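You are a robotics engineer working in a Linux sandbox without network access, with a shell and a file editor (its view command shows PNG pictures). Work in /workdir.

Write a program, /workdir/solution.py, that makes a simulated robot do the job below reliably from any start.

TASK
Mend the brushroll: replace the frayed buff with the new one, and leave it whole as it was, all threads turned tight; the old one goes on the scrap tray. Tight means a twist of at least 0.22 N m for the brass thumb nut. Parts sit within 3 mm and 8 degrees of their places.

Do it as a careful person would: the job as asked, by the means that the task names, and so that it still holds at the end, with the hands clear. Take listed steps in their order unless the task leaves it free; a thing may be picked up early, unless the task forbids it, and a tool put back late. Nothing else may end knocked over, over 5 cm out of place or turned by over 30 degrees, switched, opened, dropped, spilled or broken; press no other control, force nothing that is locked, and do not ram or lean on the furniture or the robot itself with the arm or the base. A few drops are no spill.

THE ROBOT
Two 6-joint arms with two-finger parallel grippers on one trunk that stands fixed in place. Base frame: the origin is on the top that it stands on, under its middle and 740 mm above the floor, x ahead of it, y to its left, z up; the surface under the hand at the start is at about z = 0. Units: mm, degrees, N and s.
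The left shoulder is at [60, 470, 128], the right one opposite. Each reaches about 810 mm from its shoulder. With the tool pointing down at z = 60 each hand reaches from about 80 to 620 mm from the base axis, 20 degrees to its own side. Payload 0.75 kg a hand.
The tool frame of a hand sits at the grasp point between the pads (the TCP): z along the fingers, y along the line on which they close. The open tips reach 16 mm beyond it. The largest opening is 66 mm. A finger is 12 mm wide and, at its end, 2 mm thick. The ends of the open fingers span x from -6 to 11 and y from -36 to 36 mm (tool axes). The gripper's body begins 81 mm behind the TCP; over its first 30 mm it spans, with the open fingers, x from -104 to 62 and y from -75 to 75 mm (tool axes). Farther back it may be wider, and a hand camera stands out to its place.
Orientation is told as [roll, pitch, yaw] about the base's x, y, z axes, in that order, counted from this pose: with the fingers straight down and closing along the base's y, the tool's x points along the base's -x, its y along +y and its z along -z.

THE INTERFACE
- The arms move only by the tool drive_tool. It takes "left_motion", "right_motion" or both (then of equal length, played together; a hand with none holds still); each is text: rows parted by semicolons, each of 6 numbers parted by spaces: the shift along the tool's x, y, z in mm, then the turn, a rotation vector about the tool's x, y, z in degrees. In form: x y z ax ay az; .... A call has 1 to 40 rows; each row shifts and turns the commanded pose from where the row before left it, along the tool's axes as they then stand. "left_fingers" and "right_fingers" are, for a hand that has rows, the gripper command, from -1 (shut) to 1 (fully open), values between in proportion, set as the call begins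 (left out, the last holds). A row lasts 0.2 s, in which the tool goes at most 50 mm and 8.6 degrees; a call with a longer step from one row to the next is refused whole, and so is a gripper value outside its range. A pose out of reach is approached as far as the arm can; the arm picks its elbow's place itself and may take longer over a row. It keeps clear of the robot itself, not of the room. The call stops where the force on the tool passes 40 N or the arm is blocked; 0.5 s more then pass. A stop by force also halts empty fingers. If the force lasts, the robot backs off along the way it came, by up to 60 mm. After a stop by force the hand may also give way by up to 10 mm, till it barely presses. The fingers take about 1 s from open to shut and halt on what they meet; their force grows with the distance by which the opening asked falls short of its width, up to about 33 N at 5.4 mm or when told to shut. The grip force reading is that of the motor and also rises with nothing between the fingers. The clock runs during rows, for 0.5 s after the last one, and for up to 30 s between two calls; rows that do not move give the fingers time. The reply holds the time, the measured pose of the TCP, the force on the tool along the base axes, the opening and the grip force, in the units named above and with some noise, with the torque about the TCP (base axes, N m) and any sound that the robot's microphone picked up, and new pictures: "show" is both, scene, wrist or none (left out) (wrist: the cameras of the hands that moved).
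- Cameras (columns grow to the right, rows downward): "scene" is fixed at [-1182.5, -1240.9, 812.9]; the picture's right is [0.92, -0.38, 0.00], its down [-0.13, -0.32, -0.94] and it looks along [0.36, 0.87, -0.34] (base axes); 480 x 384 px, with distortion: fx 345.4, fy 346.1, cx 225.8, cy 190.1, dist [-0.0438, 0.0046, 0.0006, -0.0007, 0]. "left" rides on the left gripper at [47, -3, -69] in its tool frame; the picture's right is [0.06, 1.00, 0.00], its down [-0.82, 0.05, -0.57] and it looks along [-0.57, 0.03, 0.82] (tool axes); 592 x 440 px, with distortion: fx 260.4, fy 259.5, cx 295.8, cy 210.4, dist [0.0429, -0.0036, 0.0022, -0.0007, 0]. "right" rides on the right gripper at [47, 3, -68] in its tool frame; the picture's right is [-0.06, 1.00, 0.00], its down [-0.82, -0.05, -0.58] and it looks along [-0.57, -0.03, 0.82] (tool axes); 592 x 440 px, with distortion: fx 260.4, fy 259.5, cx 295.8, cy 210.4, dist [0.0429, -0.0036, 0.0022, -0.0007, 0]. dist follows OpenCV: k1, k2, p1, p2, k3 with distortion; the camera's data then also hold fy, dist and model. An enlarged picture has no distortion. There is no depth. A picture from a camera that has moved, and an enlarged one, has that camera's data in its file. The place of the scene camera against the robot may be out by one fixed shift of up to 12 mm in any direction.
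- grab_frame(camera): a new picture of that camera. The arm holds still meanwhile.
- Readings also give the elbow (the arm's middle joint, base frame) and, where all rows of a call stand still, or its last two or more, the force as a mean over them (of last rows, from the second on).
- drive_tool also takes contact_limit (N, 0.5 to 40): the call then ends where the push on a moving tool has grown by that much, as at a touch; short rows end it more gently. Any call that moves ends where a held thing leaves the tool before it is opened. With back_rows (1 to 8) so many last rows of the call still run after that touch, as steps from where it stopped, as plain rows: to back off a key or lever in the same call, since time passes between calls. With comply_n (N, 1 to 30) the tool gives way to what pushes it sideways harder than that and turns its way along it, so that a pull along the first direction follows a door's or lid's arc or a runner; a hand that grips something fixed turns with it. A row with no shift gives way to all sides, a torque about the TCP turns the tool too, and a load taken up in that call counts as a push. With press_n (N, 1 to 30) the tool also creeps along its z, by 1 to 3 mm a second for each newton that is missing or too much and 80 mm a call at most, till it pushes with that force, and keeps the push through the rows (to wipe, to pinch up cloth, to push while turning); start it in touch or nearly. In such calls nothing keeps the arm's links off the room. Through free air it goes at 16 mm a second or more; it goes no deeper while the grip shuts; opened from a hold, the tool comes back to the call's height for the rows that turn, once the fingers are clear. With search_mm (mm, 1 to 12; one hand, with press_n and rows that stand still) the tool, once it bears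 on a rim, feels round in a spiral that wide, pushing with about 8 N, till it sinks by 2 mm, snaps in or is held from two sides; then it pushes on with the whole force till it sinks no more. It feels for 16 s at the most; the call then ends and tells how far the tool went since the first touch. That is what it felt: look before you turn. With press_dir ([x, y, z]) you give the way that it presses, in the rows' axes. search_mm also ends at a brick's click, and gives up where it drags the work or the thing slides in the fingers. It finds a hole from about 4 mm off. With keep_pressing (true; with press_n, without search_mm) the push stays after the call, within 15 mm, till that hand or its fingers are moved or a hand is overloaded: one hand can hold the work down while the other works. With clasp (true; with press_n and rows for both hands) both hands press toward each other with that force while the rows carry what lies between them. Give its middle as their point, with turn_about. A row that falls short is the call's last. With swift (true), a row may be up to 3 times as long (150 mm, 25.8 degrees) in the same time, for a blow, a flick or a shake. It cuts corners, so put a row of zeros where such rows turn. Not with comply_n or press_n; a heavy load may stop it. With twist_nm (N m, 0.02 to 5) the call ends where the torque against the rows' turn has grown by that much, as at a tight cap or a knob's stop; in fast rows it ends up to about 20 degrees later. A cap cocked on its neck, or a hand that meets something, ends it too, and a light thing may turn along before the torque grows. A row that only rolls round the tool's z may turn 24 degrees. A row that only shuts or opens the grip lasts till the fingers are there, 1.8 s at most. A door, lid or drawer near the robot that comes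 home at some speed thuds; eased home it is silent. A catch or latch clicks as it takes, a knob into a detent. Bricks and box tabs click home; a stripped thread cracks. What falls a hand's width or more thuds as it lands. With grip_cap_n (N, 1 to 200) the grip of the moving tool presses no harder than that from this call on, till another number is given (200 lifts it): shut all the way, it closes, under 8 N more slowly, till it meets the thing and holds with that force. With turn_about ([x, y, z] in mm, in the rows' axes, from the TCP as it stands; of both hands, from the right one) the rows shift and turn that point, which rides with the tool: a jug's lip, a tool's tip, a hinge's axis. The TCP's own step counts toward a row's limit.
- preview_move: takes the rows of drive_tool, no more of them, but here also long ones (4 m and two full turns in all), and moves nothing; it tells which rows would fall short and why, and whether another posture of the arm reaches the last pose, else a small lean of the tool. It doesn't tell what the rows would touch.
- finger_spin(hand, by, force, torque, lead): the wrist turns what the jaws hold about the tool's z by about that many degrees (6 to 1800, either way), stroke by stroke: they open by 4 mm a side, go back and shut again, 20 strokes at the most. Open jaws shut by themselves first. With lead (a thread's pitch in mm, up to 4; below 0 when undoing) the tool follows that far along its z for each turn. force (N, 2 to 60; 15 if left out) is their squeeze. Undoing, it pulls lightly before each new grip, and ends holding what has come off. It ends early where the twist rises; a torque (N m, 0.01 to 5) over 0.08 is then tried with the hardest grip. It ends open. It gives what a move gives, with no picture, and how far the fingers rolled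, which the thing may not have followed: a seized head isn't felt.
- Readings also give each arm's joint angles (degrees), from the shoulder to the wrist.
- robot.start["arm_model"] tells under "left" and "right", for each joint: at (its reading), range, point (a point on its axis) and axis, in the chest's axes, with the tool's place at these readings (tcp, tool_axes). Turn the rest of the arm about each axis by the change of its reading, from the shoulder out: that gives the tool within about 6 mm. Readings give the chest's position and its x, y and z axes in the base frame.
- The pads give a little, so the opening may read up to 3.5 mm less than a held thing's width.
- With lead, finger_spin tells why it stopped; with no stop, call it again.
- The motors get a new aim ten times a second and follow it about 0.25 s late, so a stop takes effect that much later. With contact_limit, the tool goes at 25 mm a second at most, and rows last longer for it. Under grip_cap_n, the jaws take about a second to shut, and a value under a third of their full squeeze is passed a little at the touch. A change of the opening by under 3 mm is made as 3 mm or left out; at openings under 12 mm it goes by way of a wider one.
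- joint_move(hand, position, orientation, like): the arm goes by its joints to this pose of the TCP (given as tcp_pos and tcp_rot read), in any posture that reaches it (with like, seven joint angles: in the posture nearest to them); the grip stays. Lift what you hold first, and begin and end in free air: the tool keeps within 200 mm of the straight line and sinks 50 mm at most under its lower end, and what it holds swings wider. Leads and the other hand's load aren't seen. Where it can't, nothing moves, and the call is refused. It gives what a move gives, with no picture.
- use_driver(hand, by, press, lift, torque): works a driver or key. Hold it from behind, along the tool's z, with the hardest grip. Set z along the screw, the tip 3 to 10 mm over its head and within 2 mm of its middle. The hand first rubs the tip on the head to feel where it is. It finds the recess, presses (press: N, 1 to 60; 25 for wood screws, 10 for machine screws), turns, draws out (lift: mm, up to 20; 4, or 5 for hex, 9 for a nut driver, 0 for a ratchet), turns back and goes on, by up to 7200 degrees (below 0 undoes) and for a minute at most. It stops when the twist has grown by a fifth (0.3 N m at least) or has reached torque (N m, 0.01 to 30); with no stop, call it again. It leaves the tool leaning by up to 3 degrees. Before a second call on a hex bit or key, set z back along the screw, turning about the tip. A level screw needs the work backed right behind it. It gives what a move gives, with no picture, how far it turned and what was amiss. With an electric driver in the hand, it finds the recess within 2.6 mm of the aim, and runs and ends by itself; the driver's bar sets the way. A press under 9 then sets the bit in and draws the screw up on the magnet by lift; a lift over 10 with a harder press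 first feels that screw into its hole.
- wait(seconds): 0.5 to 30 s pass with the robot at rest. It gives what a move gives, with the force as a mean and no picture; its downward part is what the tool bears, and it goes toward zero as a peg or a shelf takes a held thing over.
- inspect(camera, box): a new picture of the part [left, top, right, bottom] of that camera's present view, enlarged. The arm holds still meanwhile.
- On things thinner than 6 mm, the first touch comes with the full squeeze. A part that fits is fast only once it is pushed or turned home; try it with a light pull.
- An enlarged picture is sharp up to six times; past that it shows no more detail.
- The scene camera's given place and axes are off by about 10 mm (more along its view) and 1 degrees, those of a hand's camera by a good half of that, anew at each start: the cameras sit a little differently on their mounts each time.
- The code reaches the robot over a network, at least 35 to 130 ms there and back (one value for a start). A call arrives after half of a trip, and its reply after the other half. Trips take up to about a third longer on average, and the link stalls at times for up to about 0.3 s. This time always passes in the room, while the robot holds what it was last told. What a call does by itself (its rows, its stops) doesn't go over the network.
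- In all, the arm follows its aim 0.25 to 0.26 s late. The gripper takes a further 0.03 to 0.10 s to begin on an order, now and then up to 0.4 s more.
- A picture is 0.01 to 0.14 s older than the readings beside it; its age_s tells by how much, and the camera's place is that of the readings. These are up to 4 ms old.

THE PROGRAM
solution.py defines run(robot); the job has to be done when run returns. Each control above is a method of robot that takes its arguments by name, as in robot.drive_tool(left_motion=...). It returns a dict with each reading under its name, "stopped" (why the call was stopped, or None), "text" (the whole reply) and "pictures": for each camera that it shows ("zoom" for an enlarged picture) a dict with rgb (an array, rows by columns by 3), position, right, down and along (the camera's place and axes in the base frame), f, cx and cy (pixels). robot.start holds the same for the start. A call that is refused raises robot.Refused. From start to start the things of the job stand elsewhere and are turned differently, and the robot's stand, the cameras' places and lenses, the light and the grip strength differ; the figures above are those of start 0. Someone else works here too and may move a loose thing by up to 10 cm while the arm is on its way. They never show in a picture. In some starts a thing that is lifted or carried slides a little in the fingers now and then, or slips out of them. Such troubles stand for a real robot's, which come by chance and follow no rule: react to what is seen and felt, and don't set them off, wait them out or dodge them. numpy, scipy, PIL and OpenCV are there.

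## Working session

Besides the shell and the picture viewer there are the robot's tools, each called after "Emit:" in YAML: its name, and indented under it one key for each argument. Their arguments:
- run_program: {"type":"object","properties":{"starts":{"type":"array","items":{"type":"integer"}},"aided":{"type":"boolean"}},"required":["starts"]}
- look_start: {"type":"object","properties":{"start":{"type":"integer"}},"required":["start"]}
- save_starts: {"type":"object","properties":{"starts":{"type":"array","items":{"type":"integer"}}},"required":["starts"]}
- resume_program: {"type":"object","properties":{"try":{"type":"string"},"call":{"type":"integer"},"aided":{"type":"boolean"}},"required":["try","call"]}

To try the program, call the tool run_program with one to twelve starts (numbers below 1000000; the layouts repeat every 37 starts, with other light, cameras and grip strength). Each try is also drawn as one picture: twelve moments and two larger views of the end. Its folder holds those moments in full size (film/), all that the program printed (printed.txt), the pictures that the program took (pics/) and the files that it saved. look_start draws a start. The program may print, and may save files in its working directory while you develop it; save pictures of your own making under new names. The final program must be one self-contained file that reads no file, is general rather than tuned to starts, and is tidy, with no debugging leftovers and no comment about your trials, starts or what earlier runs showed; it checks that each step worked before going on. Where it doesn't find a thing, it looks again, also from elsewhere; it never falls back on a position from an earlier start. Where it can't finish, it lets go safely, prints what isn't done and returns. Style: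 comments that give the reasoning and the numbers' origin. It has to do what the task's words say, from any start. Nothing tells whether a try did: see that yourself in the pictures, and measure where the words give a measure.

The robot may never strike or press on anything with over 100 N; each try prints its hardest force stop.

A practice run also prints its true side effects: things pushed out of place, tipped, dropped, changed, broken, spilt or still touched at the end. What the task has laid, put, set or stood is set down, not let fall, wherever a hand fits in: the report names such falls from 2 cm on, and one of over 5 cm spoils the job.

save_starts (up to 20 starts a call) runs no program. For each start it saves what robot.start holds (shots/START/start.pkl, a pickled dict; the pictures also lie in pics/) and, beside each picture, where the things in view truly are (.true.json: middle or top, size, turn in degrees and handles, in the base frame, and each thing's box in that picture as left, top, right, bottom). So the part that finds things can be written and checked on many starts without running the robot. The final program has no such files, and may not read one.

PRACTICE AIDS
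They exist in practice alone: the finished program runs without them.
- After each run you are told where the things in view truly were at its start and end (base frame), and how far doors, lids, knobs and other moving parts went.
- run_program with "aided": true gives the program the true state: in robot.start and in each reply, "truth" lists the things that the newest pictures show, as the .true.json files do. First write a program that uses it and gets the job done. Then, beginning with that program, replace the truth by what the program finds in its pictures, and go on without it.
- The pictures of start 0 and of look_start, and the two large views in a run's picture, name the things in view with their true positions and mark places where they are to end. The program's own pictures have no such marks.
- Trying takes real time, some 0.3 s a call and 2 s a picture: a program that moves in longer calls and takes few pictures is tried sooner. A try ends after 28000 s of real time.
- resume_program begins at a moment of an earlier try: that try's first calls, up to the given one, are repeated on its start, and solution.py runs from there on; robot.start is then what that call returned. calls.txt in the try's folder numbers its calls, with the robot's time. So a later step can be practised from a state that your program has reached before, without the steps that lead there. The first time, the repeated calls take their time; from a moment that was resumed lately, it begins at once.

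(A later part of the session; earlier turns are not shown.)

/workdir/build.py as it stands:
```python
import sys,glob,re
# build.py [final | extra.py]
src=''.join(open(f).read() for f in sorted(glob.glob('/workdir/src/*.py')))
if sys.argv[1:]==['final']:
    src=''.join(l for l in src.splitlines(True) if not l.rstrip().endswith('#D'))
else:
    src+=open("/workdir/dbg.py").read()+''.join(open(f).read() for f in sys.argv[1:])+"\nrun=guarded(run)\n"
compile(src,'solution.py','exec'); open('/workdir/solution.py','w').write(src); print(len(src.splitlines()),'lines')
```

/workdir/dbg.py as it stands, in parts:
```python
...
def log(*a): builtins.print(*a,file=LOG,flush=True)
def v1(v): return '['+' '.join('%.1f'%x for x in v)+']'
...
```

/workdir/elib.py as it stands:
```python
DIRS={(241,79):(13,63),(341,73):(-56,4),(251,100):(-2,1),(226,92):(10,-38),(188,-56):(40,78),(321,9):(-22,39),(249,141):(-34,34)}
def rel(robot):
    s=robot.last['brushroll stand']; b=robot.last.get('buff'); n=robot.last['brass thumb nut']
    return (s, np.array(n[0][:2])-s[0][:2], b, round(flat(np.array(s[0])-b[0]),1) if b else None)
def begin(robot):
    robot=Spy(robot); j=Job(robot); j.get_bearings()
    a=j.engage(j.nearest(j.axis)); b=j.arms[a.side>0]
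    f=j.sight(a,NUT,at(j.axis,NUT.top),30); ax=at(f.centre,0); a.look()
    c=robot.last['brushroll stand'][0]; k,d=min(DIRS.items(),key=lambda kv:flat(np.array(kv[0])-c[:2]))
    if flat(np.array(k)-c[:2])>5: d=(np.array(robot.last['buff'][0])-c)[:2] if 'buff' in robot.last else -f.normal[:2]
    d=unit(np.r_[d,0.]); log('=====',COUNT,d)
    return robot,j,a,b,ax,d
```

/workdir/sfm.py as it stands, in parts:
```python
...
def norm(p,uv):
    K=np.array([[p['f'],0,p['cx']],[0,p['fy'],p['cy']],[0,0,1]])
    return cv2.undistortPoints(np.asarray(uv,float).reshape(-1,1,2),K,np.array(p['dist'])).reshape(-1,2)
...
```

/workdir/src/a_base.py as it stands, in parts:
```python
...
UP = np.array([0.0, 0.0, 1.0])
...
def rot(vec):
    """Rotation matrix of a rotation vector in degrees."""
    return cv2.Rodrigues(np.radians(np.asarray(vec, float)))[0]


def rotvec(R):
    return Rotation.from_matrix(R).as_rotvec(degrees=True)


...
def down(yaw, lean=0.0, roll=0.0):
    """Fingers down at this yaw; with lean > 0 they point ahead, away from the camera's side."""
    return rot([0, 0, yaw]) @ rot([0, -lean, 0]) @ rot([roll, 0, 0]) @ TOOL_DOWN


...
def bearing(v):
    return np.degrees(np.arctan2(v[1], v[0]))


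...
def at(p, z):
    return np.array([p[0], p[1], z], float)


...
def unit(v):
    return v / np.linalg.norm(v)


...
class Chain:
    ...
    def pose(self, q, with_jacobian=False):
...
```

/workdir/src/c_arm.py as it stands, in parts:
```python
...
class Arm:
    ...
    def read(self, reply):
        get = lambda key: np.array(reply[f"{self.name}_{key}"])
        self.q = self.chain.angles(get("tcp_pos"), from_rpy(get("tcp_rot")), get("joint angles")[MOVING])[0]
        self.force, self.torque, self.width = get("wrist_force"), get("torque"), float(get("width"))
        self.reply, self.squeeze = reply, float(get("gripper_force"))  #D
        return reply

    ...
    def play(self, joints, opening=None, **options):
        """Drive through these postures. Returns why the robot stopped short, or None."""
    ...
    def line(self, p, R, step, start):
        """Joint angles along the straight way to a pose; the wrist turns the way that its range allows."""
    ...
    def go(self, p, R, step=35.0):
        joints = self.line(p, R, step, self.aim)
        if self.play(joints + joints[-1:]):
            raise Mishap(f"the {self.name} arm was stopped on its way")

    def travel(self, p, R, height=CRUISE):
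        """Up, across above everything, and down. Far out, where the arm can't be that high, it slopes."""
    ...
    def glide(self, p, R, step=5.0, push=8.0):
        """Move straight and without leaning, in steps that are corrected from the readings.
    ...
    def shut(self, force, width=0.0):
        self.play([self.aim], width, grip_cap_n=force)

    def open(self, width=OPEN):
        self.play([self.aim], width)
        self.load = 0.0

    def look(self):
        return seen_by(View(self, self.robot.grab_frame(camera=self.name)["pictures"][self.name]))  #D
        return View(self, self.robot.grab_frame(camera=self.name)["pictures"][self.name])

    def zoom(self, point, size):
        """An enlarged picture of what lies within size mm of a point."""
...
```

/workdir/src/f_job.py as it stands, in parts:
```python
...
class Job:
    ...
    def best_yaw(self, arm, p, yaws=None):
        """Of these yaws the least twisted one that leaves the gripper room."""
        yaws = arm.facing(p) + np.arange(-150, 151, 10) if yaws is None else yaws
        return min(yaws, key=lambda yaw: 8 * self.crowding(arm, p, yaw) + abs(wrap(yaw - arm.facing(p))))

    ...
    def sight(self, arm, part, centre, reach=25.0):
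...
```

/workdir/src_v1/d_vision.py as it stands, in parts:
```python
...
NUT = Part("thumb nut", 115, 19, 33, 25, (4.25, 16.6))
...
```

View /workdir/m1.png

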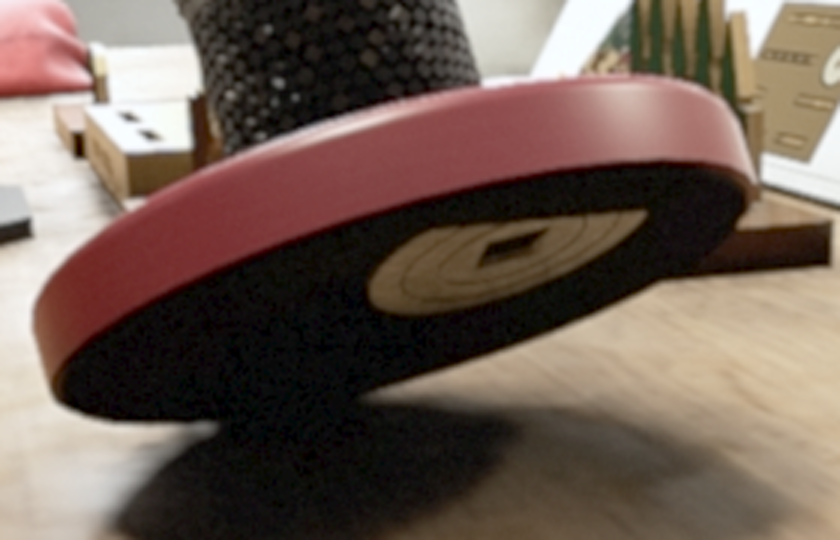

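```bash
cd /workdir && for r in 024_start6 024_start1 018_start4; do ls -l --time-style=full-iso runs/$r/v0{01,16,17,18,20,22,24,26}.pkl runs/$r/log.txt| awk '{printf "%s ", substr($7,1,8)}'; echo; done; ls -l --time-style=full-iso runs/027_start30/v0{19,20,21,22,23,24,25,30,31,32,33}.pkl | awk '{printf "%s ", substr($7,1,8)}'; nproc; uptime
```

```text
23:27:49 23:09:03 23:09:03 23:09:19 23:15:46 23:16:28 23:17:08 23:17:52 23:18:37 
23:17:13 23:09:06 23:09:06 23:09:17 23:13:37 23:14:17 23:15:10 23:15:54 23:16:50 
21:54:25 21:40:15 21:40:15 21:40:28 21:45:51 21:46:38 21:47:24 21:48:20 21:49:40 
23:50:13 23:55:04 23:57:58 00:01:37 00:05:02 00:07:50 00:10:27 00:24:48 00:28:02 00:30:52 00:33:45 2
 02:36:11 up  5:43,  0 users,  load average: 0.02, 0.16, 0.14
```

```bash
cd /workdir && cat > e19.py <<'E'
def run(robot):
    robot,j,a,b,ax,d=begin(robot)
    n=int(os.getcwd().split('start')[-1]); log('== n',n)
    yaw=j.best_yaw(a,at(ax,100),bearing(d)+np.array([90,270])); R=down(yaw)
    def rep(tag): a.look(); log('REL',tag,round(a.reply['clock']-t0),*rel(robot),v1(a.force),v1(a.pose()[0]-P),time.strftime('%T'))
    if n<37:
        P=at(ax,100); a.travel(at(ax,160),R); a.glide(P,R,15); a.shut(25); t0=a.reply['clock']
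        piv=ax-72*d; T=rot(np.cross(d,UP)*10); a.go(piv+T@(P-piv),T@R,2.0); rep('tipped')
        for k in range(8):
            a.read(robot.wait(seconds=25)); rep('air')
        a.go(P,R,2); rep('down')
    else:
        P=at(ax,68); a.travel(at(ax,160),R); a.glide(P,R,15); a.shut(25); t0=a.reply['clock']
        off=np.zeros(3); lean=np.zeros(3)
        def steer(p,rows):
            nonlocal off,lean
            js=a.line(p+off-5*UP,rot(lean)@R,1e3,a.aim)[-1]
            a.play([a.aim+(js-a.aim)*s for s in np.arange(1,rows+1)/rows])
            q,M=a.pose(); off=off+at(np.clip(0.6*(p-q),-8,8),0); off*=min(1,26/np.linalg.norm(off)); lean=np.clip(lean+0.6*rotvec(R@M.T),-6,6)
        while a.reply['clock']-t0<200 and a.pose()[0][2]<P[2]+4:
            for s in np.arange(-15,20.1,2.5): steer(P-d*s,5)
            rep('fwd')
            off=-off; lean=-lean; steer(P+d*15,6); off=-off*.7; lean=-lean*.7
        a.go(P,R,5)
    a.open(); a.glide(at(a.pose()[0],170),R,20); rep('open')
    f=j.sight(a,NUT,at(a.pose()[0],NUT.top+4),35); ax=at(f.centre,0); P=at(ax,100)
    w=unit(at(b.shoulder,0)-ax); b.travel(at(ax+230*w,70),down(bearing(-w),35)); R=down(j.best_yaw(a,P,bearing(w)+np.array([90,270])))
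    a.travel(at(ax,160),R); a.glide(P,R,15); a.shut(25)
    piv=ax-72*w; T=rot(np.cross(w,UP)*33); a.go(piv+T@(P-piv),T@R,6.0); b.zoom(at(ax,40),100); rep('under'); a.go(P,R,6); a.open()
E
python build.py elib.py e19.py
```

```text
1091 lines
```

Emit:
run_program:
  starts: [22,26,32,2,31,59,63,69,39,68]
  aided: true

```text
start 22: the program ran to its end; ended at 337 s after 85 calls; force stops 0; side effects: none; picture: runs/031_start22/film.png
truly, at the start (base frame, mm): brushroll stand middle [251.0, 100.0, 67.0], turned -93.0 degrees; black bristle ring middle [250.0, 100.0, 42.0], turned -93.0 degrees; black bristle ring middle [251.0, 100.0, 60.0], turned -93.0 degrees; tan bristle ring middle [252.0, 100.0, 96.0], turned -93.0 degrees; clamping flange middle [252.0, 99.0, 111.0], turned -93.0 degrees; brass thumb nut middle [252.0, 99.0, 126.0], turned -93.0 degrees; frayed buff middle [251.0, 100.0, 78.0], turned -93.0 degrees; scrap tray middle [240.0, -256.0, 12.0], turned -41.0 degrees; brushroll leaflet middle [506.0, 110.0, 133.0], turned -98.0 degrees; forest cut-out middle [408.0, 401.0, 58.0], turned -96.0 degrees; fir cut-out middle [327.0, 440.0, 59.0], turned -96.0 degrees; moose cut-out middle [237.0, 398.0, 41.0], turned -96.0 degrees; gift box leaflet middle [492.0, -359.0, 133.0], turned 84.0 degrees; green gift box right front ear middle [651.0, -146.0, 2.0], turned to -0.0 degrees (shut 90.0, open 0.0); flameless candle middle [442.0, 568.0, 23.0], turned -96.0 degrees; green gift box right side middle [639.0, -248.0, 2.0], turned to 0.0 degrees (shut 90.0, open 0.0)
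truly, at the end (base frame, mm): brushroll stand middle [254.0, 105.0, 67.0], turned -93.0 degrees; black bristle ring middle [254.0, 106.0, 42.0], turned -93.0 degrees; black bristle ring middle [254.0, 105.0, 60.0], turned -93.0 degrees; buff middle [234.0, 143.0, 11.0], turned -57.0 degrees; tan bristle ring middle [255.0, 105.0, 96.0], turned -93.0 degrees; clamping flange middle [255.0, 104.0, 111.0], turned -93.0 degrees; brass thumb nut middle [256.0, 104.0, 126.0], turned -93.0 degrees; frayed buff middle [254.0, 105.0, 78.0], turned -93.0 degrees; scrap tray middle [240.0, -256.0, 12.0], turned -41.0 degrees; brushroll leaflet middle [506.0, 110.0, 133.0], turned -98.0 degrees; moose cut-out middle [237.0, 398.0, 41.0], turned -96.0 degrees; forest cut-out middle [408.0, 401.0, 58.0], turned -96.0 degrees; fir cut-out middle [327.0, 440.0, 59.0], turned -96.0 degrees; shortbread middle [280.0, -490.0, 10.0], turned -11.0 degrees; gift box leaflet middle [492.0, -359.0, 133.0], turned 84.0 degrees
truly, parts that move: green gift box right front ear turns from 90 (shut) to 0 (open) degrees: -0 at the start, -0 to -0 on the way, -0 at the end; green gift box right side turns from 90 (shut) to 0 (open) degrees: 0 at the start, 0 to 0 on the way, 0 at the end

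start 26: the program ran to its end; ended at 91 s after 44 calls; force stops 0; side effects: roll tan is still touched; roll felt worn is still touched; picture: runs/031_start26/film.png
truly, at the start (base frame, mm): brushroll stand middle [321.0, 9.0, 66.0], turned -99.0 degrees; black bristle ring middle [321.0, 9.0, 41.0], turned -99.0 degrees; black bristle ring middle [321.0, 9.0, 59.0], turned -99.0 degrees; tan bristle ring middle [321.0, 9.0, 95.0], turned -99.0 degrees; clamping flange middle [321.0, 9.0, 110.0], turned -99.0 degrees; brass thumb nut middle [321.0, 8.0, 125.0], turned -99.0 degrees; frayed buff middle [321.0, 9.0, 77.0], turned -99.0 degrees; scrap tray middle [216.0, -197.0, 12.0], turned 151.0 degrees; brushroll leaflet middle [554.0, 185.0, 133.0], turned -86.0 degrees; gift box leaflet middle [552.0, -294.0, 133.0], turned 90.0 degrees; moose cut-out middle [207.0, 426.0, 41.0], turned -90.0 degrees; forest cut-out middle [377.0, 450.0, 58.0], turned -90.0 degrees; shortbread middle [357.0, -450.0, 10.0], turned -4.0 degrees; green gift box right side middle [684.0, -166.0, 2.0], turned to 0.0 degrees (shut 90.0, open 0.0)
truly, at the end (base frame, mm): brushroll stand middle [321.0, 8.0, 67.0], turned -99.0 degrees; black bristle ring middle [321.0, 9.0, 42.0], turned -99.0 degrees; black bristle ring middle [321.0, 8.0, 60.0], turned -99.0 degrees; tan bristle ring middle [322.0, 8.0, 96.0], turned -99.0 degrees; clamping flange middle [322.0, 7.0, 111.0], turned -99.0 degrees; brass thumb nut middle [322.0, 7.0, 126.0], turned -99.0 degrees; frayed buff middle [322.0, 8.0, 78.0], turned -99.0 degrees; scrap tray middle [216.0, -197.0, 12.0], turned 151.0 degrees; brushroll leaflet middle [554.0, 185.0, 133.0], turned -86.0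 degrees; shortbread middle [357.0, -450.0, 10.0], turned -4.0 degrees; gift box leaflet middle [552.0, -294.0, 133.0], turned 90.0 degrees; moose cut-out middle [207.0, 426.0, 41.0], turned -90.0 degrees
truly, parts that move: green gift box right side turns from 90 (shut) to 0 (open) degrees: 0 at the start, 0 to 0 on the way, 0 at the end
CRASH Trouble("[340.  -7. 110.] is out of the left arm's reach")

start 32: the program ran to its end; ended at 336 s after 85 calls; force stops 0; side effects: none; picture: runs/031_start32/film.png
truly, at the start (base frame, mm): brushroll stand middle [186.0, 164.0, 67.0], turned -67.0 degrees; black bristle ring middle [185.0, 165.0, 42.0], turned -67.0 degrees; tan bristle ring middle [186.0, 163.0, 96.0], turned -67.0 degrees; frayed buff middle [186.0, 163.0, 78.0], turned -67.0 degrees; scrap tray middle [206.0, -116.0, 12.0], turned 98.0 degrees; fir cut-out middle [286.0, 457.0, 59.0], turned -89.0 degrees; forest cut-out middle [371.0, 429.0, 58.0], turned -89.0 degrees; moose cut-out middle [202.0, 402.0, 41.0], turned -89.0 degrees; flameless candle middle [382.0, 599.0, 23.0], turned -89.0 degrees; shortbread middle [368.0, -472.0, 10.0], turned -3.0 degrees; forest scene leaflet middle [535.0, 633.0, 133.0], turned -89.0 degrees; slotted scene base middle [251.0, 626.0, 15.0], turned -89.0 degrees; gift box leaflet middle [560.0, -311.0, 133.0], turned 91.0 degrees; brushroll leaflet middle [488.0, 133.0, 133.0], turned -81.0 degrees
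truly, at the end (base frame, mm): brushroll stand middle [189.0, 173.0, 68.0], turned -75.0 degrees; black bristle ring middle [189.0, 173.0, 43.0], turned -76.0 degrees; black bristle ring middle [189.0, 173.0, 61.0], turned -76.0 degrees; buff middle [180.0, 135.0, 12.0], turned -119.0 degrees; tan bristle ring middle [190.0, 174.0, 97.0], turned -77.0 degrees; clamping flange middle [190.0, 175.0, 112.0], turned -77.0 degrees; brass thumb nut middle [190.0, 176.0, 127.0], turned -75.0 degrees; frayed buff middle [189.0, 174.0, 79.0], turned -76.0 degrees; scrap tray middle [206.0, -116.0, 12.0], turned 98.0 degrees; moose cut-out middle [202.0, 402.0, 41.0], turned -89.0 degrees; brushroll leaflet middle [488.0, 133.0, 133.0], turned -81.0 degrees; fir cut-out middle [286.0, 457.0, 59.0], turned -89.0 degrees; forest cut-out middle [371.0, 429.0, 58.0], turned -89.0 degrees

start 2: the program ran to its end; ended at 328 s after 86 calls; force stops 0; side effects: none; picture: runs/031_start2/film.png
truly, at the start (base frame, mm): brushroll stand middle [341.0, 73.0, 66.0], turned -39.0 degrees; black bristle ring middle [341.0, 73.0, 41.0], turned -39.0 degrees; black bristle ring middle [341.0, 73.0, 59.0], turned -39.0 degrees; buff middle [285.0, 77.0, 11.0], turned -62.0 degrees; tan bristle ring middle [342.0, 73.0, 95.0], turned -39.0 degrees; clamping flange middle [342.0, 73.0, 110.0], turned -39.0 degrees; brass thumb nut middle [342.0, 73.0, 125.0], turned -39.0 degrees; frayed buff middle [342.0, 73.0, 77.0], turned -39.0 degrees; scrap tray middle [320.0, -180.0, 12.0], turned 179.0 degrees; moose cut-out middle [222.0, 358.0, 41.0], turned -89.0 degrees; brushroll leaflet middle [570.0, 125.0, 133.0], turned -89.0 degrees; fir cut-out middle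 [306.0, 412.0, 59.0], turned -89.0 degrees; forest cut-out middle [391.0, 384.0, 58.0], turned -89.0 degrees
truly, at the end (base frame, mm): brushroll stand middle [342.0, 78.0, 65.0], turned -39.0 degrees; black bristle ring middle [342.0, 78.0, 40.0], turned -40.0 degrees; black bristle ring middle [342.0, 78.0, 58.0], turned -40.0 degrees; buff middle [267.0, 83.0, 10.0], turned -78.0 degrees; tan bristle ring middle [342.0, 78.0, 94.0], turned -41.0 degrees; clamping flange middle [342.0, 78.0, 109.0], turned -40.0 degrees; brass thumb nut middle [342.0, 78.0, 124.0], turned -39.0 degrees; frayed buff middle [342.0, 78.0, 76.0], turned -40.0 degrees; scrap tray middle [320.0, -180.0, 12.0], turned 179.0 degrees; brushroll leaflet middle [570.0, 125.0, 133.0], turned -89.0 degrees; moose cut-out middle [222.0, 358.0, 41.0], turned -89.0 degrees; forest cut-out middle [391.0, 384.0, 58.0], turned -89.0 degrees; fir cut-out middle [306.0, 412.0, 59.0], turned -89.0 degrees; gift box leaflet middle [578.0, -357.0, 133.0], turned 91.0 degrees; shortbread middle [385.0, -516.0, 10.0], turned -4.0 degrees

start 31: the program ran to its end; ended at 334 s after 85 calls; force stops 0; side effects: roll felt worn is still touched; picture: runs/031_start31/film.png
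truly, at the start (base frame, mm): brushroll stand middle [209.0, 78.0, 66.0], turned -111.0 degrees; black bristle ring middle [209.0, 79.0, 42.0], turned -111.0 degrees; black bristle ring middle [209.0, 79.0, 60.0], turned -111.0 degrees; tan bristle ring middle [210.0, 78.0, 96.0], turned -111.0 degrees; frayed buff middle [209.0, 78.0, 78.0], turned -111.0 degrees; scrap tray middle [303.0, -195.0, 12.0], turned 10.0 degrees; brushroll leaflet middle [528.0, 95.0, 133.0], turned -92.0 degrees; forest cut-out middle [385.0, 366.0, 58.0], turned -90.0 degrees; fir cut-out middle [300.0, 396.0, 59.0], turned -90.0 degrees; gift box leaflet middle [549.0, -381.0, 133.0], turned 90.0 degrees; green gift box right front ear middle [684.0, -152.0, 2.0], turned to -0.0 degrees (shut 90.0, open 0.0)
truly, at the end (base frame, mm): brushroll stand middle [236.0, 71.0, 78.0], turned -113.0 degrees; black bristle ring middle [232.0, 74.0, 54.0], turned -113.0 degrees; black bristle ring middle [235.0, 72.0, 72.0], turned -113.0 degrees; buff middle [190.0, 95.0, 14.0], turned -68.0 degrees; tan bristle ring middle [241.0, 67.0, 107.0], turned -113.0 degrees; clamping flange middle [244.0, 65.0, 121.0], turned -113.0 degrees; brass thumb nut middle [247.0, 63.0, 136.0], turned -113.0 degrees; frayed buff middle [238.0, 69.0, 89.0], turned -113.0 degrees; scrap tray middle [303.0, -195.0, 12.0], turned 10.0 degrees; brushroll leaflet middle [528.0, 95.0, 133.0], turned -92.0 degrees; moose cut-out middle [215.0, 344.0, 41.0], turned -90.0 degrees; forest cut-out middle [385.0, 366.0, 58.0], turned -90.0 degrees; fir cut-out middle [300.0, 396.0, 59.0], turned -90.0 degrees; shortbread middle [351.0, -534.0, 10.0], turned -5.0 degrees; gift box leaflet middle [549.0, -381.0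, 133.0], turned 90.0 degrees
truly, parts that move: green gift box right front ear turns from 90 (shut) to 0 (open) degrees: -0 at the start, -0 to -0 on the way, -0 at the end

start 59: the program ran to its end; ended at 327 s after 205 calls; force stops 0; side effects: none; picture: runs/031_start59/film.png
truly, at the start (base frame, mm): brushroll stand middle [251.0, 100.0, 67.0], turned -93.0 degrees; black bristle ring middle [250.0, 100.0, 42.0], turned -93.0 degrees; black bristle ring middle [251.0, 100.0, 60.0], turned -93.0 degrees; tan bristle ring middle [252.0, 100.0, 96.0], turned -93.0 degrees; clamping flange middle [252.0, 99.0, 111.0], turned -93.0 degrees; brass thumb nut middle [252.0, 99.0, 126.0], turned -93.0 degrees; frayed buff middle [251.0, 100.0, 78.0], turned -93.0 degrees; scrap tray middle [240.0, -256.0, 12.0], turned -41.0 degrees; brushroll leaflet middle [506.0, 110.0, 133.0], turned -98.0 degrees; moose cut-out middle [237.0, 398.0, 41.0], turned -96.0 degrees; forest cut-out middle [408.0, 401.0, 58.0], turned -96.0 degrees; fir cut-out middle [327.0, 440.0, 59.0], turned -96.0 degrees; gift box leaflet middle [492.0, -359.0, 133.0], turned 84.0 degrees
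truly, at the end (base frame, mm): brushroll stand middle [236.0, 114.0, 67.0], turned -89.0 degrees; black bristle ring middle [236.0, 114.0, 42.0], turned -89.0 degrees; black bristle ring middle [236.0, 114.0, 60.0], turned -90.0 degrees; buff middle [263.0, 147.0, 10.0], turned -54.0 degrees; tan bristle ring middle [236.0, 113.0, 96.0], turned -89.0 degrees; clamping flange middle [236.0, 112.0, 111.0], turned -88.0 degrees; brass thumb nut middle [235.0, 112.0, 127.0], turned -88.0 degrees; frayed buff middle [236.0, 113.0, 78.0], turned -89.0 degrees; scrap tray middle [240.0, -256.0, 12.0], turned -41.0 degrees; brushroll leaflet middle [506.0, 110.0, 133.0], turned -98.0 degrees; moose cut-out middle [237.0, 398.0, 41.0], turned -96.0 degrees; forest cut-out middle [408.0, 401.0, 58.0], turned -96.0 degrees; fir cut-out middle [327.0, 440.0, 59.0], turned -96.0 degrees; shortbread middle [280.0, -490.0, 10.0], turned -11.0 degrees; gift box leaflet middle [492.0, -359.0, 133.0], turned 84.0 degrees

start 63: the program ran to its end; ended at 348 s after 207 calls; force stops 0; side effects: none; picture: runs/031_start63/film.png
truly, at the start (base frame, mm): brushroll stand middle [321.0, 9.0, 66.0], turned -99.0 degrees; black bristle ring middle [321.0, 9.0, 41.0], turned -99.0 degrees; black bristle ring middle [321.0, 9.0, 59.0], turned -99.0 degrees; tan bristle ring middle [321.0, 9.0, 95.0], turned -99.0 degrees; clamping flange middle [321.0, 8.0, 110.0], turned -99.0 degrees; brass thumb nut middle [321.0, 8.0, 125.0], turned -99.0 degrees; frayed buff middle [321.0, 9.0, 77.0], turned -99.0 degrees; scrap tray middle [216.0, -198.0, 12.0], turned 151.0 degrees; brushroll leaflet middle [554.0, 185.0, 133.0], turned -86.0 degrees; gift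 box leaflet middle [552.0, -294.0, 133.0], turned 90.0 degrees; moose cut-out middle [207.0, 426.0, 41.0], turned -90.0 degrees; forest cut-out middle [377.0, 450.0, 58.0], turned -90.0 degrees; shortbread middle [357.0, -450.0, 10.0], turned -4.0 degrees
truly, at the end (base frame, mm): brushroll stand middle [323.0, 12.0, 70.0], turned -106.0 degrees; black bristle ring middle [322.0, 14.0, 46.0], turned -106.0 degrees; black bristle ring middle [323.0, 13.0, 64.0], turned -106.0 degrees; buff middle [320.0, 3.0, 8.0], turned -66.0 degrees; tan bristle ring middle [324.0, 10.0, 99.0], turned -106.0 degrees; clamping flange middle [325.0, 9.0, 114.0], turned -106.0 degrees; brass thumb nut middle [325.0, 8.0, 130.0], turned -106.0 degrees; frayed buff middle [323.0, 11.0, 82.0], turned -106.0 degrees; scrap tray middle [216.0, -198.0, 12.0], turned 151.0 degrees; brushroll leaflet middle [554.0, 185.0, 133.0], turned -86.0 degrees; shortbread middle [357.0, -450.0, 10.0], turned -4.0 degrees; gift box leaflet middle [552.0, -294.0, 133.0], turned 90.0 degrees; green gift box right side middle [684.0, -166.0, 2.0], turned to 0.0 degrees (shut 90.0, open 0.0); moose cut-out middle [207.0, 426.0, 41.0], turned -90.0 degrees
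truly, parts that move: green gift box right side turns from 90 (shut) to 0 (open) degrees: 0 at the start, 0 to 0 on the way, 0 at the end

start 69: the program ran to its end; ended at 338 s after 204 calls; force stops 12, the hardest at 47 N; side effects: roll tan is still touched; picture: runs/031_start69/film.png
truly, at the start (base frame, mm): brushroll stand middle [186.0, 164.0, 67.0], turned -67.0 degrees; scrap tray middle [206.0, -116.0, 12.0], turned 98.0 degrees; forest cut-out middle [371.0, 429.0, 58.0], turned -89.0 degrees; fir cut-out middle [286.0, 457.0, 59.0], turned -89.0 degrees; moose cut-out middle [202.0, 402.0, 41.0], turned -89.0 degrees; shortbread middle [368.0, -472.0, 10.0], turned -3.0 degrees; brushroll leaflet middle [488.0, 133.0, 133.0], turned -81.0 degrees; flameless candle middle [382.0, 599.0, 23.0], turned -89.0 degrees; forest scene leaflet middle [535.0, 633.0, 133.0], turned -89.0 degrees; gift box leaflet middle [560.0, -311.0, 133.0], turned 91.0 degrees; slotted scene base middle [251.0, 626.0, 15.0], turned -89.0 degrees
truly, at the end (base frame, mm): brushroll stand middle [185.0, 208.0, 67.0], turned -70.0 degrees; black bristle ring middle [185.0, 207.0, 42.0], turned -70.0 degrees; black bristle ring middle [185.0, 207.0, 60.0], turned -70.0 degrees; buff middle [180.0, 160.0, 10.0], turned -113.0 degrees; tan bristle ring middle [184.0, 208.0, 96.0], turned -69.0 degrees; clamping flange middle [184.0, 209.0, 111.0], turned -69.0 degrees; brass thumb nut middle [184.0, 209.0, 127.0], turned -59.0 degrees; frayed buff middle [184.0, 208.0, 78.0], turned -71.0 degrees; scrap tray middle [206.0, -116.0, 12.0], turned 98.0 degrees; moose cut-out middle [202.0, 402.0, 41.0], turned -89.0 degrees; fir cut-out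 middle [286.0, 457.0, 59.0], turned -89.0 degrees; forest cut-out middle [371.0, 429.0, 58.0], turned -89.0 degrees; brushroll leaflet middle [488.0, 133.0, 133.0], turned -81.0 degrees; slotted scene base middle [251.0, 626.0, 15.0], turned -89.0 degrees

start 39: the program ran to its end; ended at 338 s after 205 calls; force stops 0; side effects: none; picture: runs/031_start39/film.png
truly, at the start (base frame, mm): brushroll stand middle [341.0, 73.0, 66.0], turned -39.0 degrees; black bristle ring middle [341.0, 73.0, 41.0], turned -39.0 degrees; black bristle ring middle [341.0, 73.0, 59.0], turned -39.0 degrees; buff middle [285.0, 77.0, 11.0], turned -62.0 degrees; tan bristle ring middle [342.0, 73.0, 95.0], turned -39.0 degrees; clamping flange middle [342.0, 73.0, 110.0], turned -39.0 degrees; brass thumb nut middle [342.0, 73.0, 125.0], turned -39.0 degrees; frayed buff middle [342.0, 73.0, 77.0], turned -39.0 degrees; scrap tray middle [320.0, -180.0, 12.0], turned 179.0 degrees; moose cut-out middle [222.0, 357.0, 41.0], turned -89.0 degrees; brushroll leaflet middle [570.0, 125.0, 133.0], turned -89.0 degrees; fir cut-out middle [306.0, 412.0, 59.0], turned -89.0 degrees; forest cut-out middle [391.0, 384.0, 58.0], turned -89.0 degrees; gift box leaflet middle [578.0, -357.0, 133.0], turned 91.0 degrees
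truly, at the end (base frame, mm): brushroll stand middle [344.0, 76.0, 65.0], turned -33.0 degrees; black bristle ring middle [344.0, 76.0, 41.0], turned -32.0 degrees; black bristle ring middle [344.0, 77.0, 59.0], turned -30.0 degrees; buff middle [267.0, 74.0, 11.0], turned -72.0 degrees; tan bristle ring middle [344.0, 77.0, 95.0], turned -31.0 degrees; clamping flange middle [344.0, 77.0, 110.0], turned -31.0 degrees; brass thumb nut middle [344.0, 77.0, 125.0], turned -33.0 degrees; frayed buff middle [344.0, 76.0, 77.0], turned -31.0 degrees; scrap tray middle [320.0, -180.0, 12.0], turned 179.0 degrees; brushroll leaflet middle [570.0, 125.0, 133.0], turned -89.0 degrees; moose cut-out middle [222.0, 357.0, 41.0], turned -89.0 degrees; forest cut-out middle [391.0, 384.0, 58.0], turned -89.0 degrees; fir cut-out middle [306.0, 412.0, 59.0], turned -89.0 degrees; toffee middle [740.0, 14.0, 10.0], turned 99.0 degrees; gift box leaflet middle [578.0, -357.0, 133.0], turned 91.0 degrees; shortbread middle [385.0, -517.0, 10.0], turned -4.0 degrees

start 68: the program ran to its end; ended at 341 s after 206 calls; force stops 0; side effects: roll tan is still touched; roll felt worn is still touched; picture: runs/031_start68/film.png
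truly, at the start (base frame, mm): brushroll stand middle [209.0, 78.0, 66.0], turned -111.0 degrees; black bristle ring middle [209.0, 79.0, 42.0], turned -111.0 degrees; black bristle ring middle [209.0, 79.0, 60.0], turned -111.0 degrees; buff middle [175.0, 119.0, 11.0], turned -66.0 degrees; tan bristle ring middle [210.0, 78.0, 96.0], turned -111.0 degrees; clamping flange middle [210.0, 77.0, 111.0], turned -111.0 degrees; brass thumb nut middle [210.0, 77.0, 126.0], turned -111.0 degrees; frayed buff middle [209.0, 78.0, 78.0], turned -111.0 degrees; scrap tray middle [303.0, -195.0, 12.0], turned 10.0 degrees; moose cut-out middle [215.0, 344.0, 41.0], turned -90.0 degrees; brushroll leaflet middle [528.0, 95.0, 133.0], turned -92.0 degrees; forest cut-out middle [385.0, 366.0, 58.0], turned -90.0 degrees; fir cut-out middle [300.0, 396.0, 59.0], turned -90.0 degrees; gift box leaflet middle [549.0, -381.0, 133.0], turned 90.0 degrees; green gift box right front ear middle [684.0, -152.0, 2.0], turned to -0.0 degrees (shut 90.0, open 0.0); flameless candle middle [401.0, 536.0, 23.0], turned -90.0 degrees
truly, at the end (base frame, mm): brushroll stand middle [218.0, 107.0, 80.0], turned -128.0 degrees; black bristle ring middle [218.0, 107.0, 56.0], turned -127.0 degrees; black bristle ring middle [218.0, 107.0, 74.0], turned -127.0 degrees; buff middle [189.0, 80.0, 8.0], turned -73.0 degrees; tan bristle ring middle [218.0, 107.0, 109.0], turned -126.0 degrees; clamping flange middle [219.0, 107.0, 124.0], turned -126.0 degrees; brass thumb nut middle [218.0, 107.0, 140.0], turned 177.0 degrees; frayed buff middle [218.0, 107.0, 91.0], turned -127.0 degrees; scrap tray middle [303.0, -195.0, 12.0], turned 10.0 degrees; moose cut-out middle [215.0, 344.0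, 41.0], turned -90.0 degrees; brushroll leaflet middle [528.0, 95.0, 133.0], turned -92.0 degrees; fir cut-out middle [300.0, 396.0, 59.0], turned -90.0 degrees; forest cut-out middle [385.0, 366.0, 58.0], turned -90.0 degrees
truly, parts that move: green gift box right front ear turns from 90 (shut) to 0 (open) degrees: -0 at the start, -0 to -0 on the way, -0 at the end
```

```bash
cd /workdir; ./rl 031 | grep -v "==" | sed 's/ 0[0-9]:..:..//; s/  */ /g; s/None None//'
```

```text
/workdir/runs/031_start2
 tipped 3 [347 73 71] -39 5 [ 6. -1.] [286 76 21] -62 10 61.1 [-10.6 8.2 -4.4] [9.7 -2.3 6.1]
 air 29 [347 72 70] -38 5 [ 5. -1.] [283 74 21] -65 6 64 [-9.6 7.3 -5.6] [9.4 -3 5.6]
 air 55 [347 72 70] -38 5 [ 5. -1.] [282 74 21] -66 6 65 [-9.9 6.8 -5.7] [9.4 -3.3 5.4]
 air 80 [347 71 70] -38 4 [5. 0.] [280 73 20] -68 5 67 [-10.3 6.1 -6.7] [9.5 -3.4 5.2]
 air 106 [348 71 69] -38 4 [4. 0.] [277 73 20] -70 5 71 [-9.5 5.9 -6.7] [9.7 -3.5 5]
 air 132 [348 71 69] -38 4 [4. 0.] [275 74 20] -72 5 73.1 [-8.5 5.2 -6.5] [9.7 -3.6 4.8]
 air 157 [348 71 69] -38 4 [4. 0.] [273 74 19] -73 4 75.1 [-7.9 6.8 -7.4] [9.8 -3.7 4.6]
 air 183 [348 71 69] -38 3 [4. 0.] [272 74 19] -75 4 76.1 [-8 5.6 -6.7] [9.7 -3.6 4.3]
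 air 208 [348 71 68] -38 3 [3. 0.] [271 74 18] -76 3 77.1 [-8.3 6.1 -7.9] [9.7 -3.7 4.1]
 down 212 [345 72 65] -38 0 [0. 0.] [270 75 10] -76 0 75.1 [6.3 -7.9 3.8] [3.2 -2.4 -1]
 open 218 [345 72 65] -38 0 [0. 0.] [270 75 10] -76 0 75.1 [-1.1 0.5 -2.3] [2.5 0.4 68.8]
 under 236 [358 103 88] -38 25 [12. 22.] [275 90 51] -75 25 84 [2.9 -11.5 -4.4] [20.9 43.4 16.2]
/workdir/runs/031_start22
 tipped 4 [257 96 73] -93 7 [ 5. -4.]  [-6.6 6.7 -8.6] [7.6 -6.4 3.8]
 air 29 [257 96 72] -94 7 [ 5. -4.]  [-5.3 6.4 -9.2] [7.8 -6.4 3.7]
 air 55 [257 96 72] -94 7 [ 5. -4.]  [-5.7 7.2 -10.1] [7.8 -6.4 3.5]
 air 81 [257 96 72] -94 6 [ 5. -4.]  [-6.6 6 -10.5] [7.9 -6.4 3.4]
 air 107 [257 96 72] -94 6 [ 6. -4.]  [-6.1 5.5 -8.8] [8.1 -6.4 3.5]
 air 133 [258 96 72] -94 6 [ 5. -4.]  [-5.1 6.4 -10.1] [8.2 -6.4 3.4]
 air 158 [258 96 71] -94 6 [ 5. -3.]  [-6.3 4.6 -10.3] [8.4 -6.5 3.3]
 air 184 [258 96 71] -94 6 [ 5. -3.]  [-6.3 6.3 -9.9] [8.4 -6.4 3.1]
 air 210 [258 96 71] -94 5 [ 5. -3.]  [-6.3 5.3 -6.1] [8.6 -6.6 3]
 down 213 [255 99 67] -94 1 [ 1. -1.]  [2.8 -6 1.4] [2.1 -1.7 -3.4]
 open 218 [255 99 67] -94 2 [ 1. -1.]  [-0.1 -0.2 -1.1] [2.9 -0.7 68.8]
 under 239 [263 136 89] -93 27 [ 7. 27.] [235 145 24] -53 28 29.4 [1.2 -11.1 -7.6] [11.3 53.5 15.4]
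/workdir/runs/031_start26
/workdir/runs/031_start31
 tipped 4 [215 73 73] -112 8 [ 4. -7.] [177 118 23] -67 5 58.9 [-5.4 10.6 -9] [7.3 -8.7 3.6]
 air 29 [215 72 73] -112 7 [ 4. -6.] [177 117 23] -69 3 58.9 [-5.8 10.6 -9.4] [7.1 -8.8 2.8]
 air 55 [215 72 73] -112 7 [ 4. -5.] [178 115 22] -69 2 56.7 [-5.6 10 -8.7] [6.9 -8.7 2.3]
 air 81 [215 72 72] -112 7 [ 4. -5.] [180 111 20] -68 2 52.4 [-4.5 9.4 -9.8] [7.2 -9 2.3]
 air 106 [215 72 72] -112 7 [ 4. -6.] [181 106 19] -68 2 48.1 [-4.5 8.8 -9.3] [7.3 -9.2 2.2]
 air 132 [215 72 72] -112 6 [ 4. -6.] [183 103 17] -67 2 44.6 [-4.8 9.1 -10] [7.4 -9.4 2.2]
 air 158 [215 71 72] -112 6 [ 4. -5.] [185 99 15] -66 2 41 [-4.3 7.3 -10.4] [7.5 -9.5 2.1]
 air 183 [215 71 72] -112 6 [ 4. -5.] [188 96 13] -65 1 36.8 [-4.4 7.5 -10] [7.4 -9.8 2.3]
 air 209 [222 67 81] -112 8 [ 6. -6.] [190 94 12] -65 7 41.9 [-0.1 0.7 -2.6] [14.1 -13.3 9.8]
 down 212 [215 73 80] -112 1 [1. 0.] [189 95 8] -65 1 34.1 [1.9 -3.8 10.9] [3.8 -3.8 7.7]
 open 217 [225 64 79] -114 13 [ 10. -10.] [189 95 9] -65 1 47.5 [1 -0.1 -2.3] [4.7 -2.4 69.5]
 under 240 [236 109 89] -113 27 [13. 24.] [189 96 9] -67 0 48.8 [1.4 -9.2 -12] [13.9 60.8 7]
/workdir/runs/031_start32
 tipped 3 [188 156 74] -67 8 [ 1. -8.]  [-5.5 9.3 -7.3] [4.8 -9.4 2.2]
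 air 29 [189 158 73] -69 7 [ 1. -8.]  [-2 11.8 -7] [5.9 -7.8 1.7]
 air 55 [190 159 73] -70 7 [ 1. -7.]  [-2 12.6 -4.5] [7.1 -6.4 2.2]
 air 80 [191 158 72] -71 7 [ 1. -6.]  [-1.7 11.7 -6.8] [7.5 -6.4 1.9]
 air 106 [191 158 72] -71 6 [ 1. -7.]  [-2 9.5 -8.2] [8 -7.2 1.7]
 air 132 [191 157 72] -71 6 [ 1. -6.]  [-1.5 9.1 -10.6] [8 -7.7 1.5]
 air 157 [191 156 71] -71 6 [ 1. -6.]  [-0.6 8.8 -9.4] [7.9 -8.4 1.3]
 air 183 [191 156 71] -71 6 [ 1. -6.]  [-0.9 8.6 -9.5] [7.9 -8.7 1.1]
 air 209 [192 155 71] -72 5 [ 0. -5.] [185 127 11] -115 1 28.9 [-1.6 8.8 -9.1] [8 -8.8 1]
 down 212 [190 164 68] -72 2 [0. 3.] [184 128 12] -116 8 36.5 [2.1 2.5 6.7] [6.1 4.5 -2.5]
 open 218 [192 167 68] -72 3 [0. 2.] [184 128 12] -116 8 39.8 [-0.8 0.2 -1.5] [5.8 5.8 68.9]
 under 239 [198 214 92] -70 33 [ 6. 32.] [185 154 64] -122 38 61.4 [0.6 -11.5 -8.2] [8.9 61.3 18.6]
/workdir/runs/031_start39
 fwd 24 [350 62 65] -39 0 [0. 0.] [290 65 10] -66 1 60.1 [-23.6 14.9 7.3] [8.1 -13.4 -2.9]
 fwd 51 [345 67 65] -38 0 [0. 0.] [283 70 10] -67 1 62.1 [-19.7 10.5 8.2] [3.2 -7.4 -2.8]
 fwd 77 [343 67 65] -38 0 [0. 0.] [279 70 10] -68 1 64.1 [-20 10.6 8.9] [2.2 -7.6 -2.5]
 fwd 104 [343 68 65] -38 0 [0. 0.] [275 70 10] -71 1 68 [-22.3 12.4 9.3] [2.1 -6.2 -2.1]
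 fwd 130 [348 66 65] -37 0 [0. 0.] [277 67 10] -72 1 71 [-22.3 13.2 7.3] [6.5 -8.3 -2.5]
 fwd 157 [348 67 65] -37 0 [0. 0.] [275 68 10] -73 0 73 [-21.4 12.7 8.8] [6.8 -7.3 -2.3]
 fwd 184 [348 67 65] -36 0 [0. 0.] [274 67 10] -73 0 74 [-21 11.6 8.9] [6.8 -8.1 -2.1]
 fwd 210 [350 67 65] -33 0 [0. 0.] [275 65 10] -72 0 75 [-22.4 12.2 6.3] [8.1 -7.6 -1.5]
 open 222 [343 70 65] -34 0 [0. 0.] [267 68 10] -72 0 76 [-1.3 -0.7 -1.9] [-0.1 -2.2 102.5]
 under 242 [355 100 87] -33 24 [ 9. 23.] [272 81 50] -70 24 85.1 [2.8 -10.7 -5.4] [20.3 42 15.8]
/workdir/runs/031_start59
 fwd 24 [262 86 67] -91 2 [ 1. -1.]  [-16.1 7.2 9.1] [8 -13.5 -2.7]
 fwd 49 [264 90 67] -91 2 [ 1. -1.]  [-18.6 14.1 6.8] [11 -9.2 -3]
 fwd 75 [264 90 67] -91 2 [ 2. -1.]  [-16.8 13.1 8.6] [11.6 -9.5 -2.8]
 fwd 100 [264 89 67] -90 2 [ 2. -1.]  [-17.6 13 9.1] [10.7 -10.6 -2.9]
 fwd 126 [266 88 67] -89 2 [ 2. -1.]  [-15.8 8.8 6] [13.2 -11.1 -2.7]
 fwd 151 [266 89 67] -89 2 [ 2. -1.]  [-15.4 7.2 4.3] [12.7 -10.4 -2.4]
 fwd 177 [265 89 67] -90 2 [ 1. -2.]  [-14.3 6.8 4.9] [11.7 -9.9 -2.1]
 fwd 202 [265 87 67] -90 2 [ 1. -2.]  [-14.6 8.5 6] [12.1 -12 -0.9]
 open 212 [238 105 67] -90 2 [ 0. -2.]  [0.6 -0.3 -1.8] [-9.3 3.6 103.3]
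 under 234 [244 147 89] -87 27 [ 5. 26.] [265 148 21] -49 28 21 [2.6 -11.8 -13] [10.7 59.2 16.5]
/workdir/runs/031_start63
 fwd 25 [332 -11 67] -100 2 [ 1. -1.] [299 48 11] -73 4 67.6 [-12.4 24.5 9.1] [10.7 -16.5 0.4]
 fwd 51 [331 -12 67] -101 2 [ 1. -2.] [299 48 11] -73 4 68 [-6.7 19.6 12.5] [9 -17.2 -0.8]
 fwd 78 [330 -12 67] -102 2 [ 1. -2.] [299 48 11] -73 4 67.5 [-6.3 16.6 7.3] [7.8 -17.2 -1.9]
 fwd 104 [331 -13 68] -103 3 [ 1. -2.] [299 48 11] -73 4 68.9 [-10.4 23.7 7.4] [8.9 -18.6 -2]
 fwd 131 [332 -11 68] -104 3 [ 1. -3.] [299 48 11] -73 4 67.6 [-12.8 22.3 10.4] [9.5 -17 -1.6]
 fwd 157 [333 -12 69] -104 4 [ 1. -4.] [299 48 11] -73 4 69 [-11.9 23.5 9] [10.6 -17.7 -1.1]
 fwd 184 [332 -12 70] -104 4 [ 2. -4.] [299 48 11] -73 4 68.5 [-10.3 21.8 9.5] [9.6 -17.5 -0.7]
 fwd 210 [333 -13 70] -105 5 [ 2. -5.] [299 48 11] -73 4 69.8 [-10.4 22.9 10.6] [10 -17.9 0.2]
 open 222 [323 10 70] -106 5 [ 2. -5.] [299 48 11] -73 4 44.9 [-1 1.3 -2.3] [-3.6 3.8 104.7]
 under 248 [334 42 86] -106 22 [11. 19.] [322 9 33] -64 25 35.1 [0.7 -7.5 -1.6] [19.2 45.7 11.9]
/workdir/runs/031_start68
 fwd 24 [220 57 67] -112 2 [ 1. -2.] [187 93 10] -68 3 48.8 [-11.1 19 10.2] [8.9 -19.5 -4.8]
 fwd 51 [221 61 67] -113 2 [ 1. -2.] [190 91 10] -69 3 43.1 [-10.4 18.6 6.6] [10.8 -16.7 -4.8]
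 fwd 77 [223 60 68] -115 3 [ 1. -2.] [195 86 9] -69 3 38.2 [-12.7 15.5 8.2] [12.2 -16.5 -4.4]
 fwd 104 [222 60 68] -116 3 [ 2. -2.] [197 80 9] -69 2 32 [-11.4 17.7 3.9] [11.7 -16.9 -4]
 fwd 130 [223 59 69] -117 3 [ 2. -3.] [200 73 9] -68 2 26.9 [-10.6 14.9 4] [12.8 -18 -2.7]
 fwd 157 [222 61 69] -118 4 [ 1. -4.] [201 70 9] -67 2 22.8 [-10.7 17.2 7.5] [11.1 -16.3 -0.9]
 fwd 183 [221 60 70] -118 4 [ 2. -4.] [203 64 9] -66 1 18.4 [-8.9 15.5 3.1] [10.2 -16.3 1.1]
 fwd 210 [221 63 80] -119 6 [ 5. -4.] [196 72 10] -65 5 26.6 [-6.1 13.4 10.5] [9.6 -14.4 9.7]
 open 220 [207 87 80] -118 1 [ 1. -1.] [187 92 8] -64 0 20.6 [-0.1 -0.8 -0.6] [-0.2 4.1 102.7]
 under 242 [217 150 89] -120 27 [ 8. 26.] [186 94 9] -64 0 64 [4.3 -6.4 -21.8] [11.6 72.8 7]
/workdir/runs/031_start69
STOPPED c55 t=107 l [186.2 170.6 67.3] [1.9 0.1 13] F [-0.6 -0.1 6.2] Tz -0.03 w 52.8 22.5 lag [0 0 0 0 0 0] stopped in row 5 left hand: the force on the tool passed its limit at 41 N the readings are from after the stop; the commanded pose is now the measured one 
STOPPED c56 t=109 l [187.3 165.5 67.5] [1.5 0.1 13] F [1.1 -5.4 3.1] Tz -0.03 w 52.8 22.9 lag [0 0 0 0 0 0] stopped in row 5 left hand: the force on the tool passed its limit at 45 N the readings are from after the stop; the commanded pose is now the measured one 
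STOPPED c57 t=111 l [187.9 163.3 67.2] [1.4 0.1 13.1] F [-0.9 -2.8 4.5] Tz -0.04 w 52.8 23 lag [0 0 0 0 0 0] stopped in row 5 left hand: the force on the tool passed its limit at 47 N the readings are from after the stop; the commanded pose is now the measured one 
STOPPED c58 t=112 l [188.1 162.8 67] [1.5 0.1 13] F [-0.5 -0.8 6.3] Tz -0.02 w 52.8 22.3 lag [0 0 0 0 0 0] stopped in row 5 left hand: the force on the tool passed its limit at 45 N the readings are from after the stop; the commanded pose is now the measured one 
STOPPED c59 t=114 l [190.5 155 67.8] [0.3 -0 13] F [3.4 -8.8 -0.2] Tz 0.03 w 52.8 22.5 lag [0 0 0 0 0 0] stopped in row 5 left hand: the force on the tool passed its limit at 47 N the readings are from after the stop; the commanded pose is now the measured one 
STOPPED c60 t=116 l [190.7 154.5 67.4] [0.2 -0 12.6] F [-0.7 -1 5.7] Tz 0.01 w 52.8 22.5 lag [0 0 0 0 0 0] stopped in row 5 left hand: the force on the tool passed its limit at 47 N the readings are from after the stop; the commanded pose is now the measured one 
STOPPED c61 t=117 l [192.4 148.4 68.3] [-0.6 -0.1 12.6] F [1.5 -5.8 0.9] Tz 0 w 52.8 22.8 lag [0 0 0 0 0 0] stopped in row 5 left hand: the force on the tool passed its limit at 44 N the readings are from after the stop; the commanded pose is now the measured one 
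STOPPED c62 t=119 l [192.8 147.8 67.9] [-0.5 -0.1 12.5] F [-1.3 -0.9 7] Tz -0.03 w 53 22.4 lag [0 0 0 0 0 0] stopped in row 5 left hand: the force on the tool passed its limit at 46 N the readings are from after the stop; the commanded pose is now the measured one 
 fwd 25 [191 146 68] -68 2 [ 1. -2.]  [-1.3 -0.9 7] [6.2 -13.7 -0.1]
STOPPED c65 t=123 l [185.2 184.7 67.4] [1 -0.5 12.8] F [-0.8 0.3 4.1] Tz 0 w 52.8 23.3 lag [0 0 0 0 0 0] stopped in row 5 left hand: the force on the tool passed its limit at 44 N the readings are from after the stop; the commanded pose is now the measured one 
STOPPED c66 t=125 l [185.6 184.1 66.9] [1.2 -0.4 12.8] F [-1 4 5.2] Tz 0.01 w 52.8 22.9 lag [0 0 0 0 0 0] stopped in row 5 left hand: the force on the tool passed its limit at 46 N the readings are from after the stop; the commanded pose is now the measured one 
STOPPED c67 t=126 l [186.8 173.8 66.3] [-0.3 -0.1 12.9] F [3.6 -12.5 -0.2] Tz 0.09 w 53 23 lag [0 0 0 0 0 0] stopped in row 5 left hand: the force on the tool passed its limit at 42 N the readings are from after the stop; the commanded pose is now the measured one 
STOPPED c69 t=130 l [187 172.6 66] [0.3 -0.2 12.7] F [-0.3 0.9 5.2] Tz -0.11 w 53 22.8 lag [0 0 0 0 0 0] stopped in row 5 left hand: the force on the tool passed its limit at 40 N the readings are from after the stop; the commanded pose is now the measured one 
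 fwd 52 [188 141 67] -67 2 [ 0. -2.]  [-2.8 21 14] [2.8 -19.3 -5.6]
 fwd 78 [188 142 68] -67 2 [ 0. -3.]  [-6 25.8 14.3] [2.5 -18.8 -5.2]
 fwd 104 [189 142 68] -67 3 [ 1. -2.]  [-3.7 18.4 11] [3.8 -18.2 -4.9]
 fwd 130 [190 139 68] -67 3 [ 0. -3.]  [-3.2 17 6.1] [4.2 -21.8 -4.7]
 fwd 156 [189 140 68] -68 3 [ 1. -3.]  [-3.2 15.9 3.1] [3.5 -20.2 -4.5]
 fwd 182 [189 142 68] -67 3 [ 0. -3.]  [-3.2 17.4 4.8] [2.9 -18.3 -3.6]
 fwd 208 [188 141 68] -67 1 [ 1. -1.]  [-2.2 13.4 4.9] [2.5 -20.6 -0]
 open 215 [185 182 69] -69 4 [ 2. -4.]  [-2.3 6.3 -8.1] [-0 12.7 40.7]
 under 239 [190 240 89] -67 28 [ 5. 28.] [183 175 58] -115 33 65.4 [3.7 -8.9 -15.4] [9.9 65.3 20]
```

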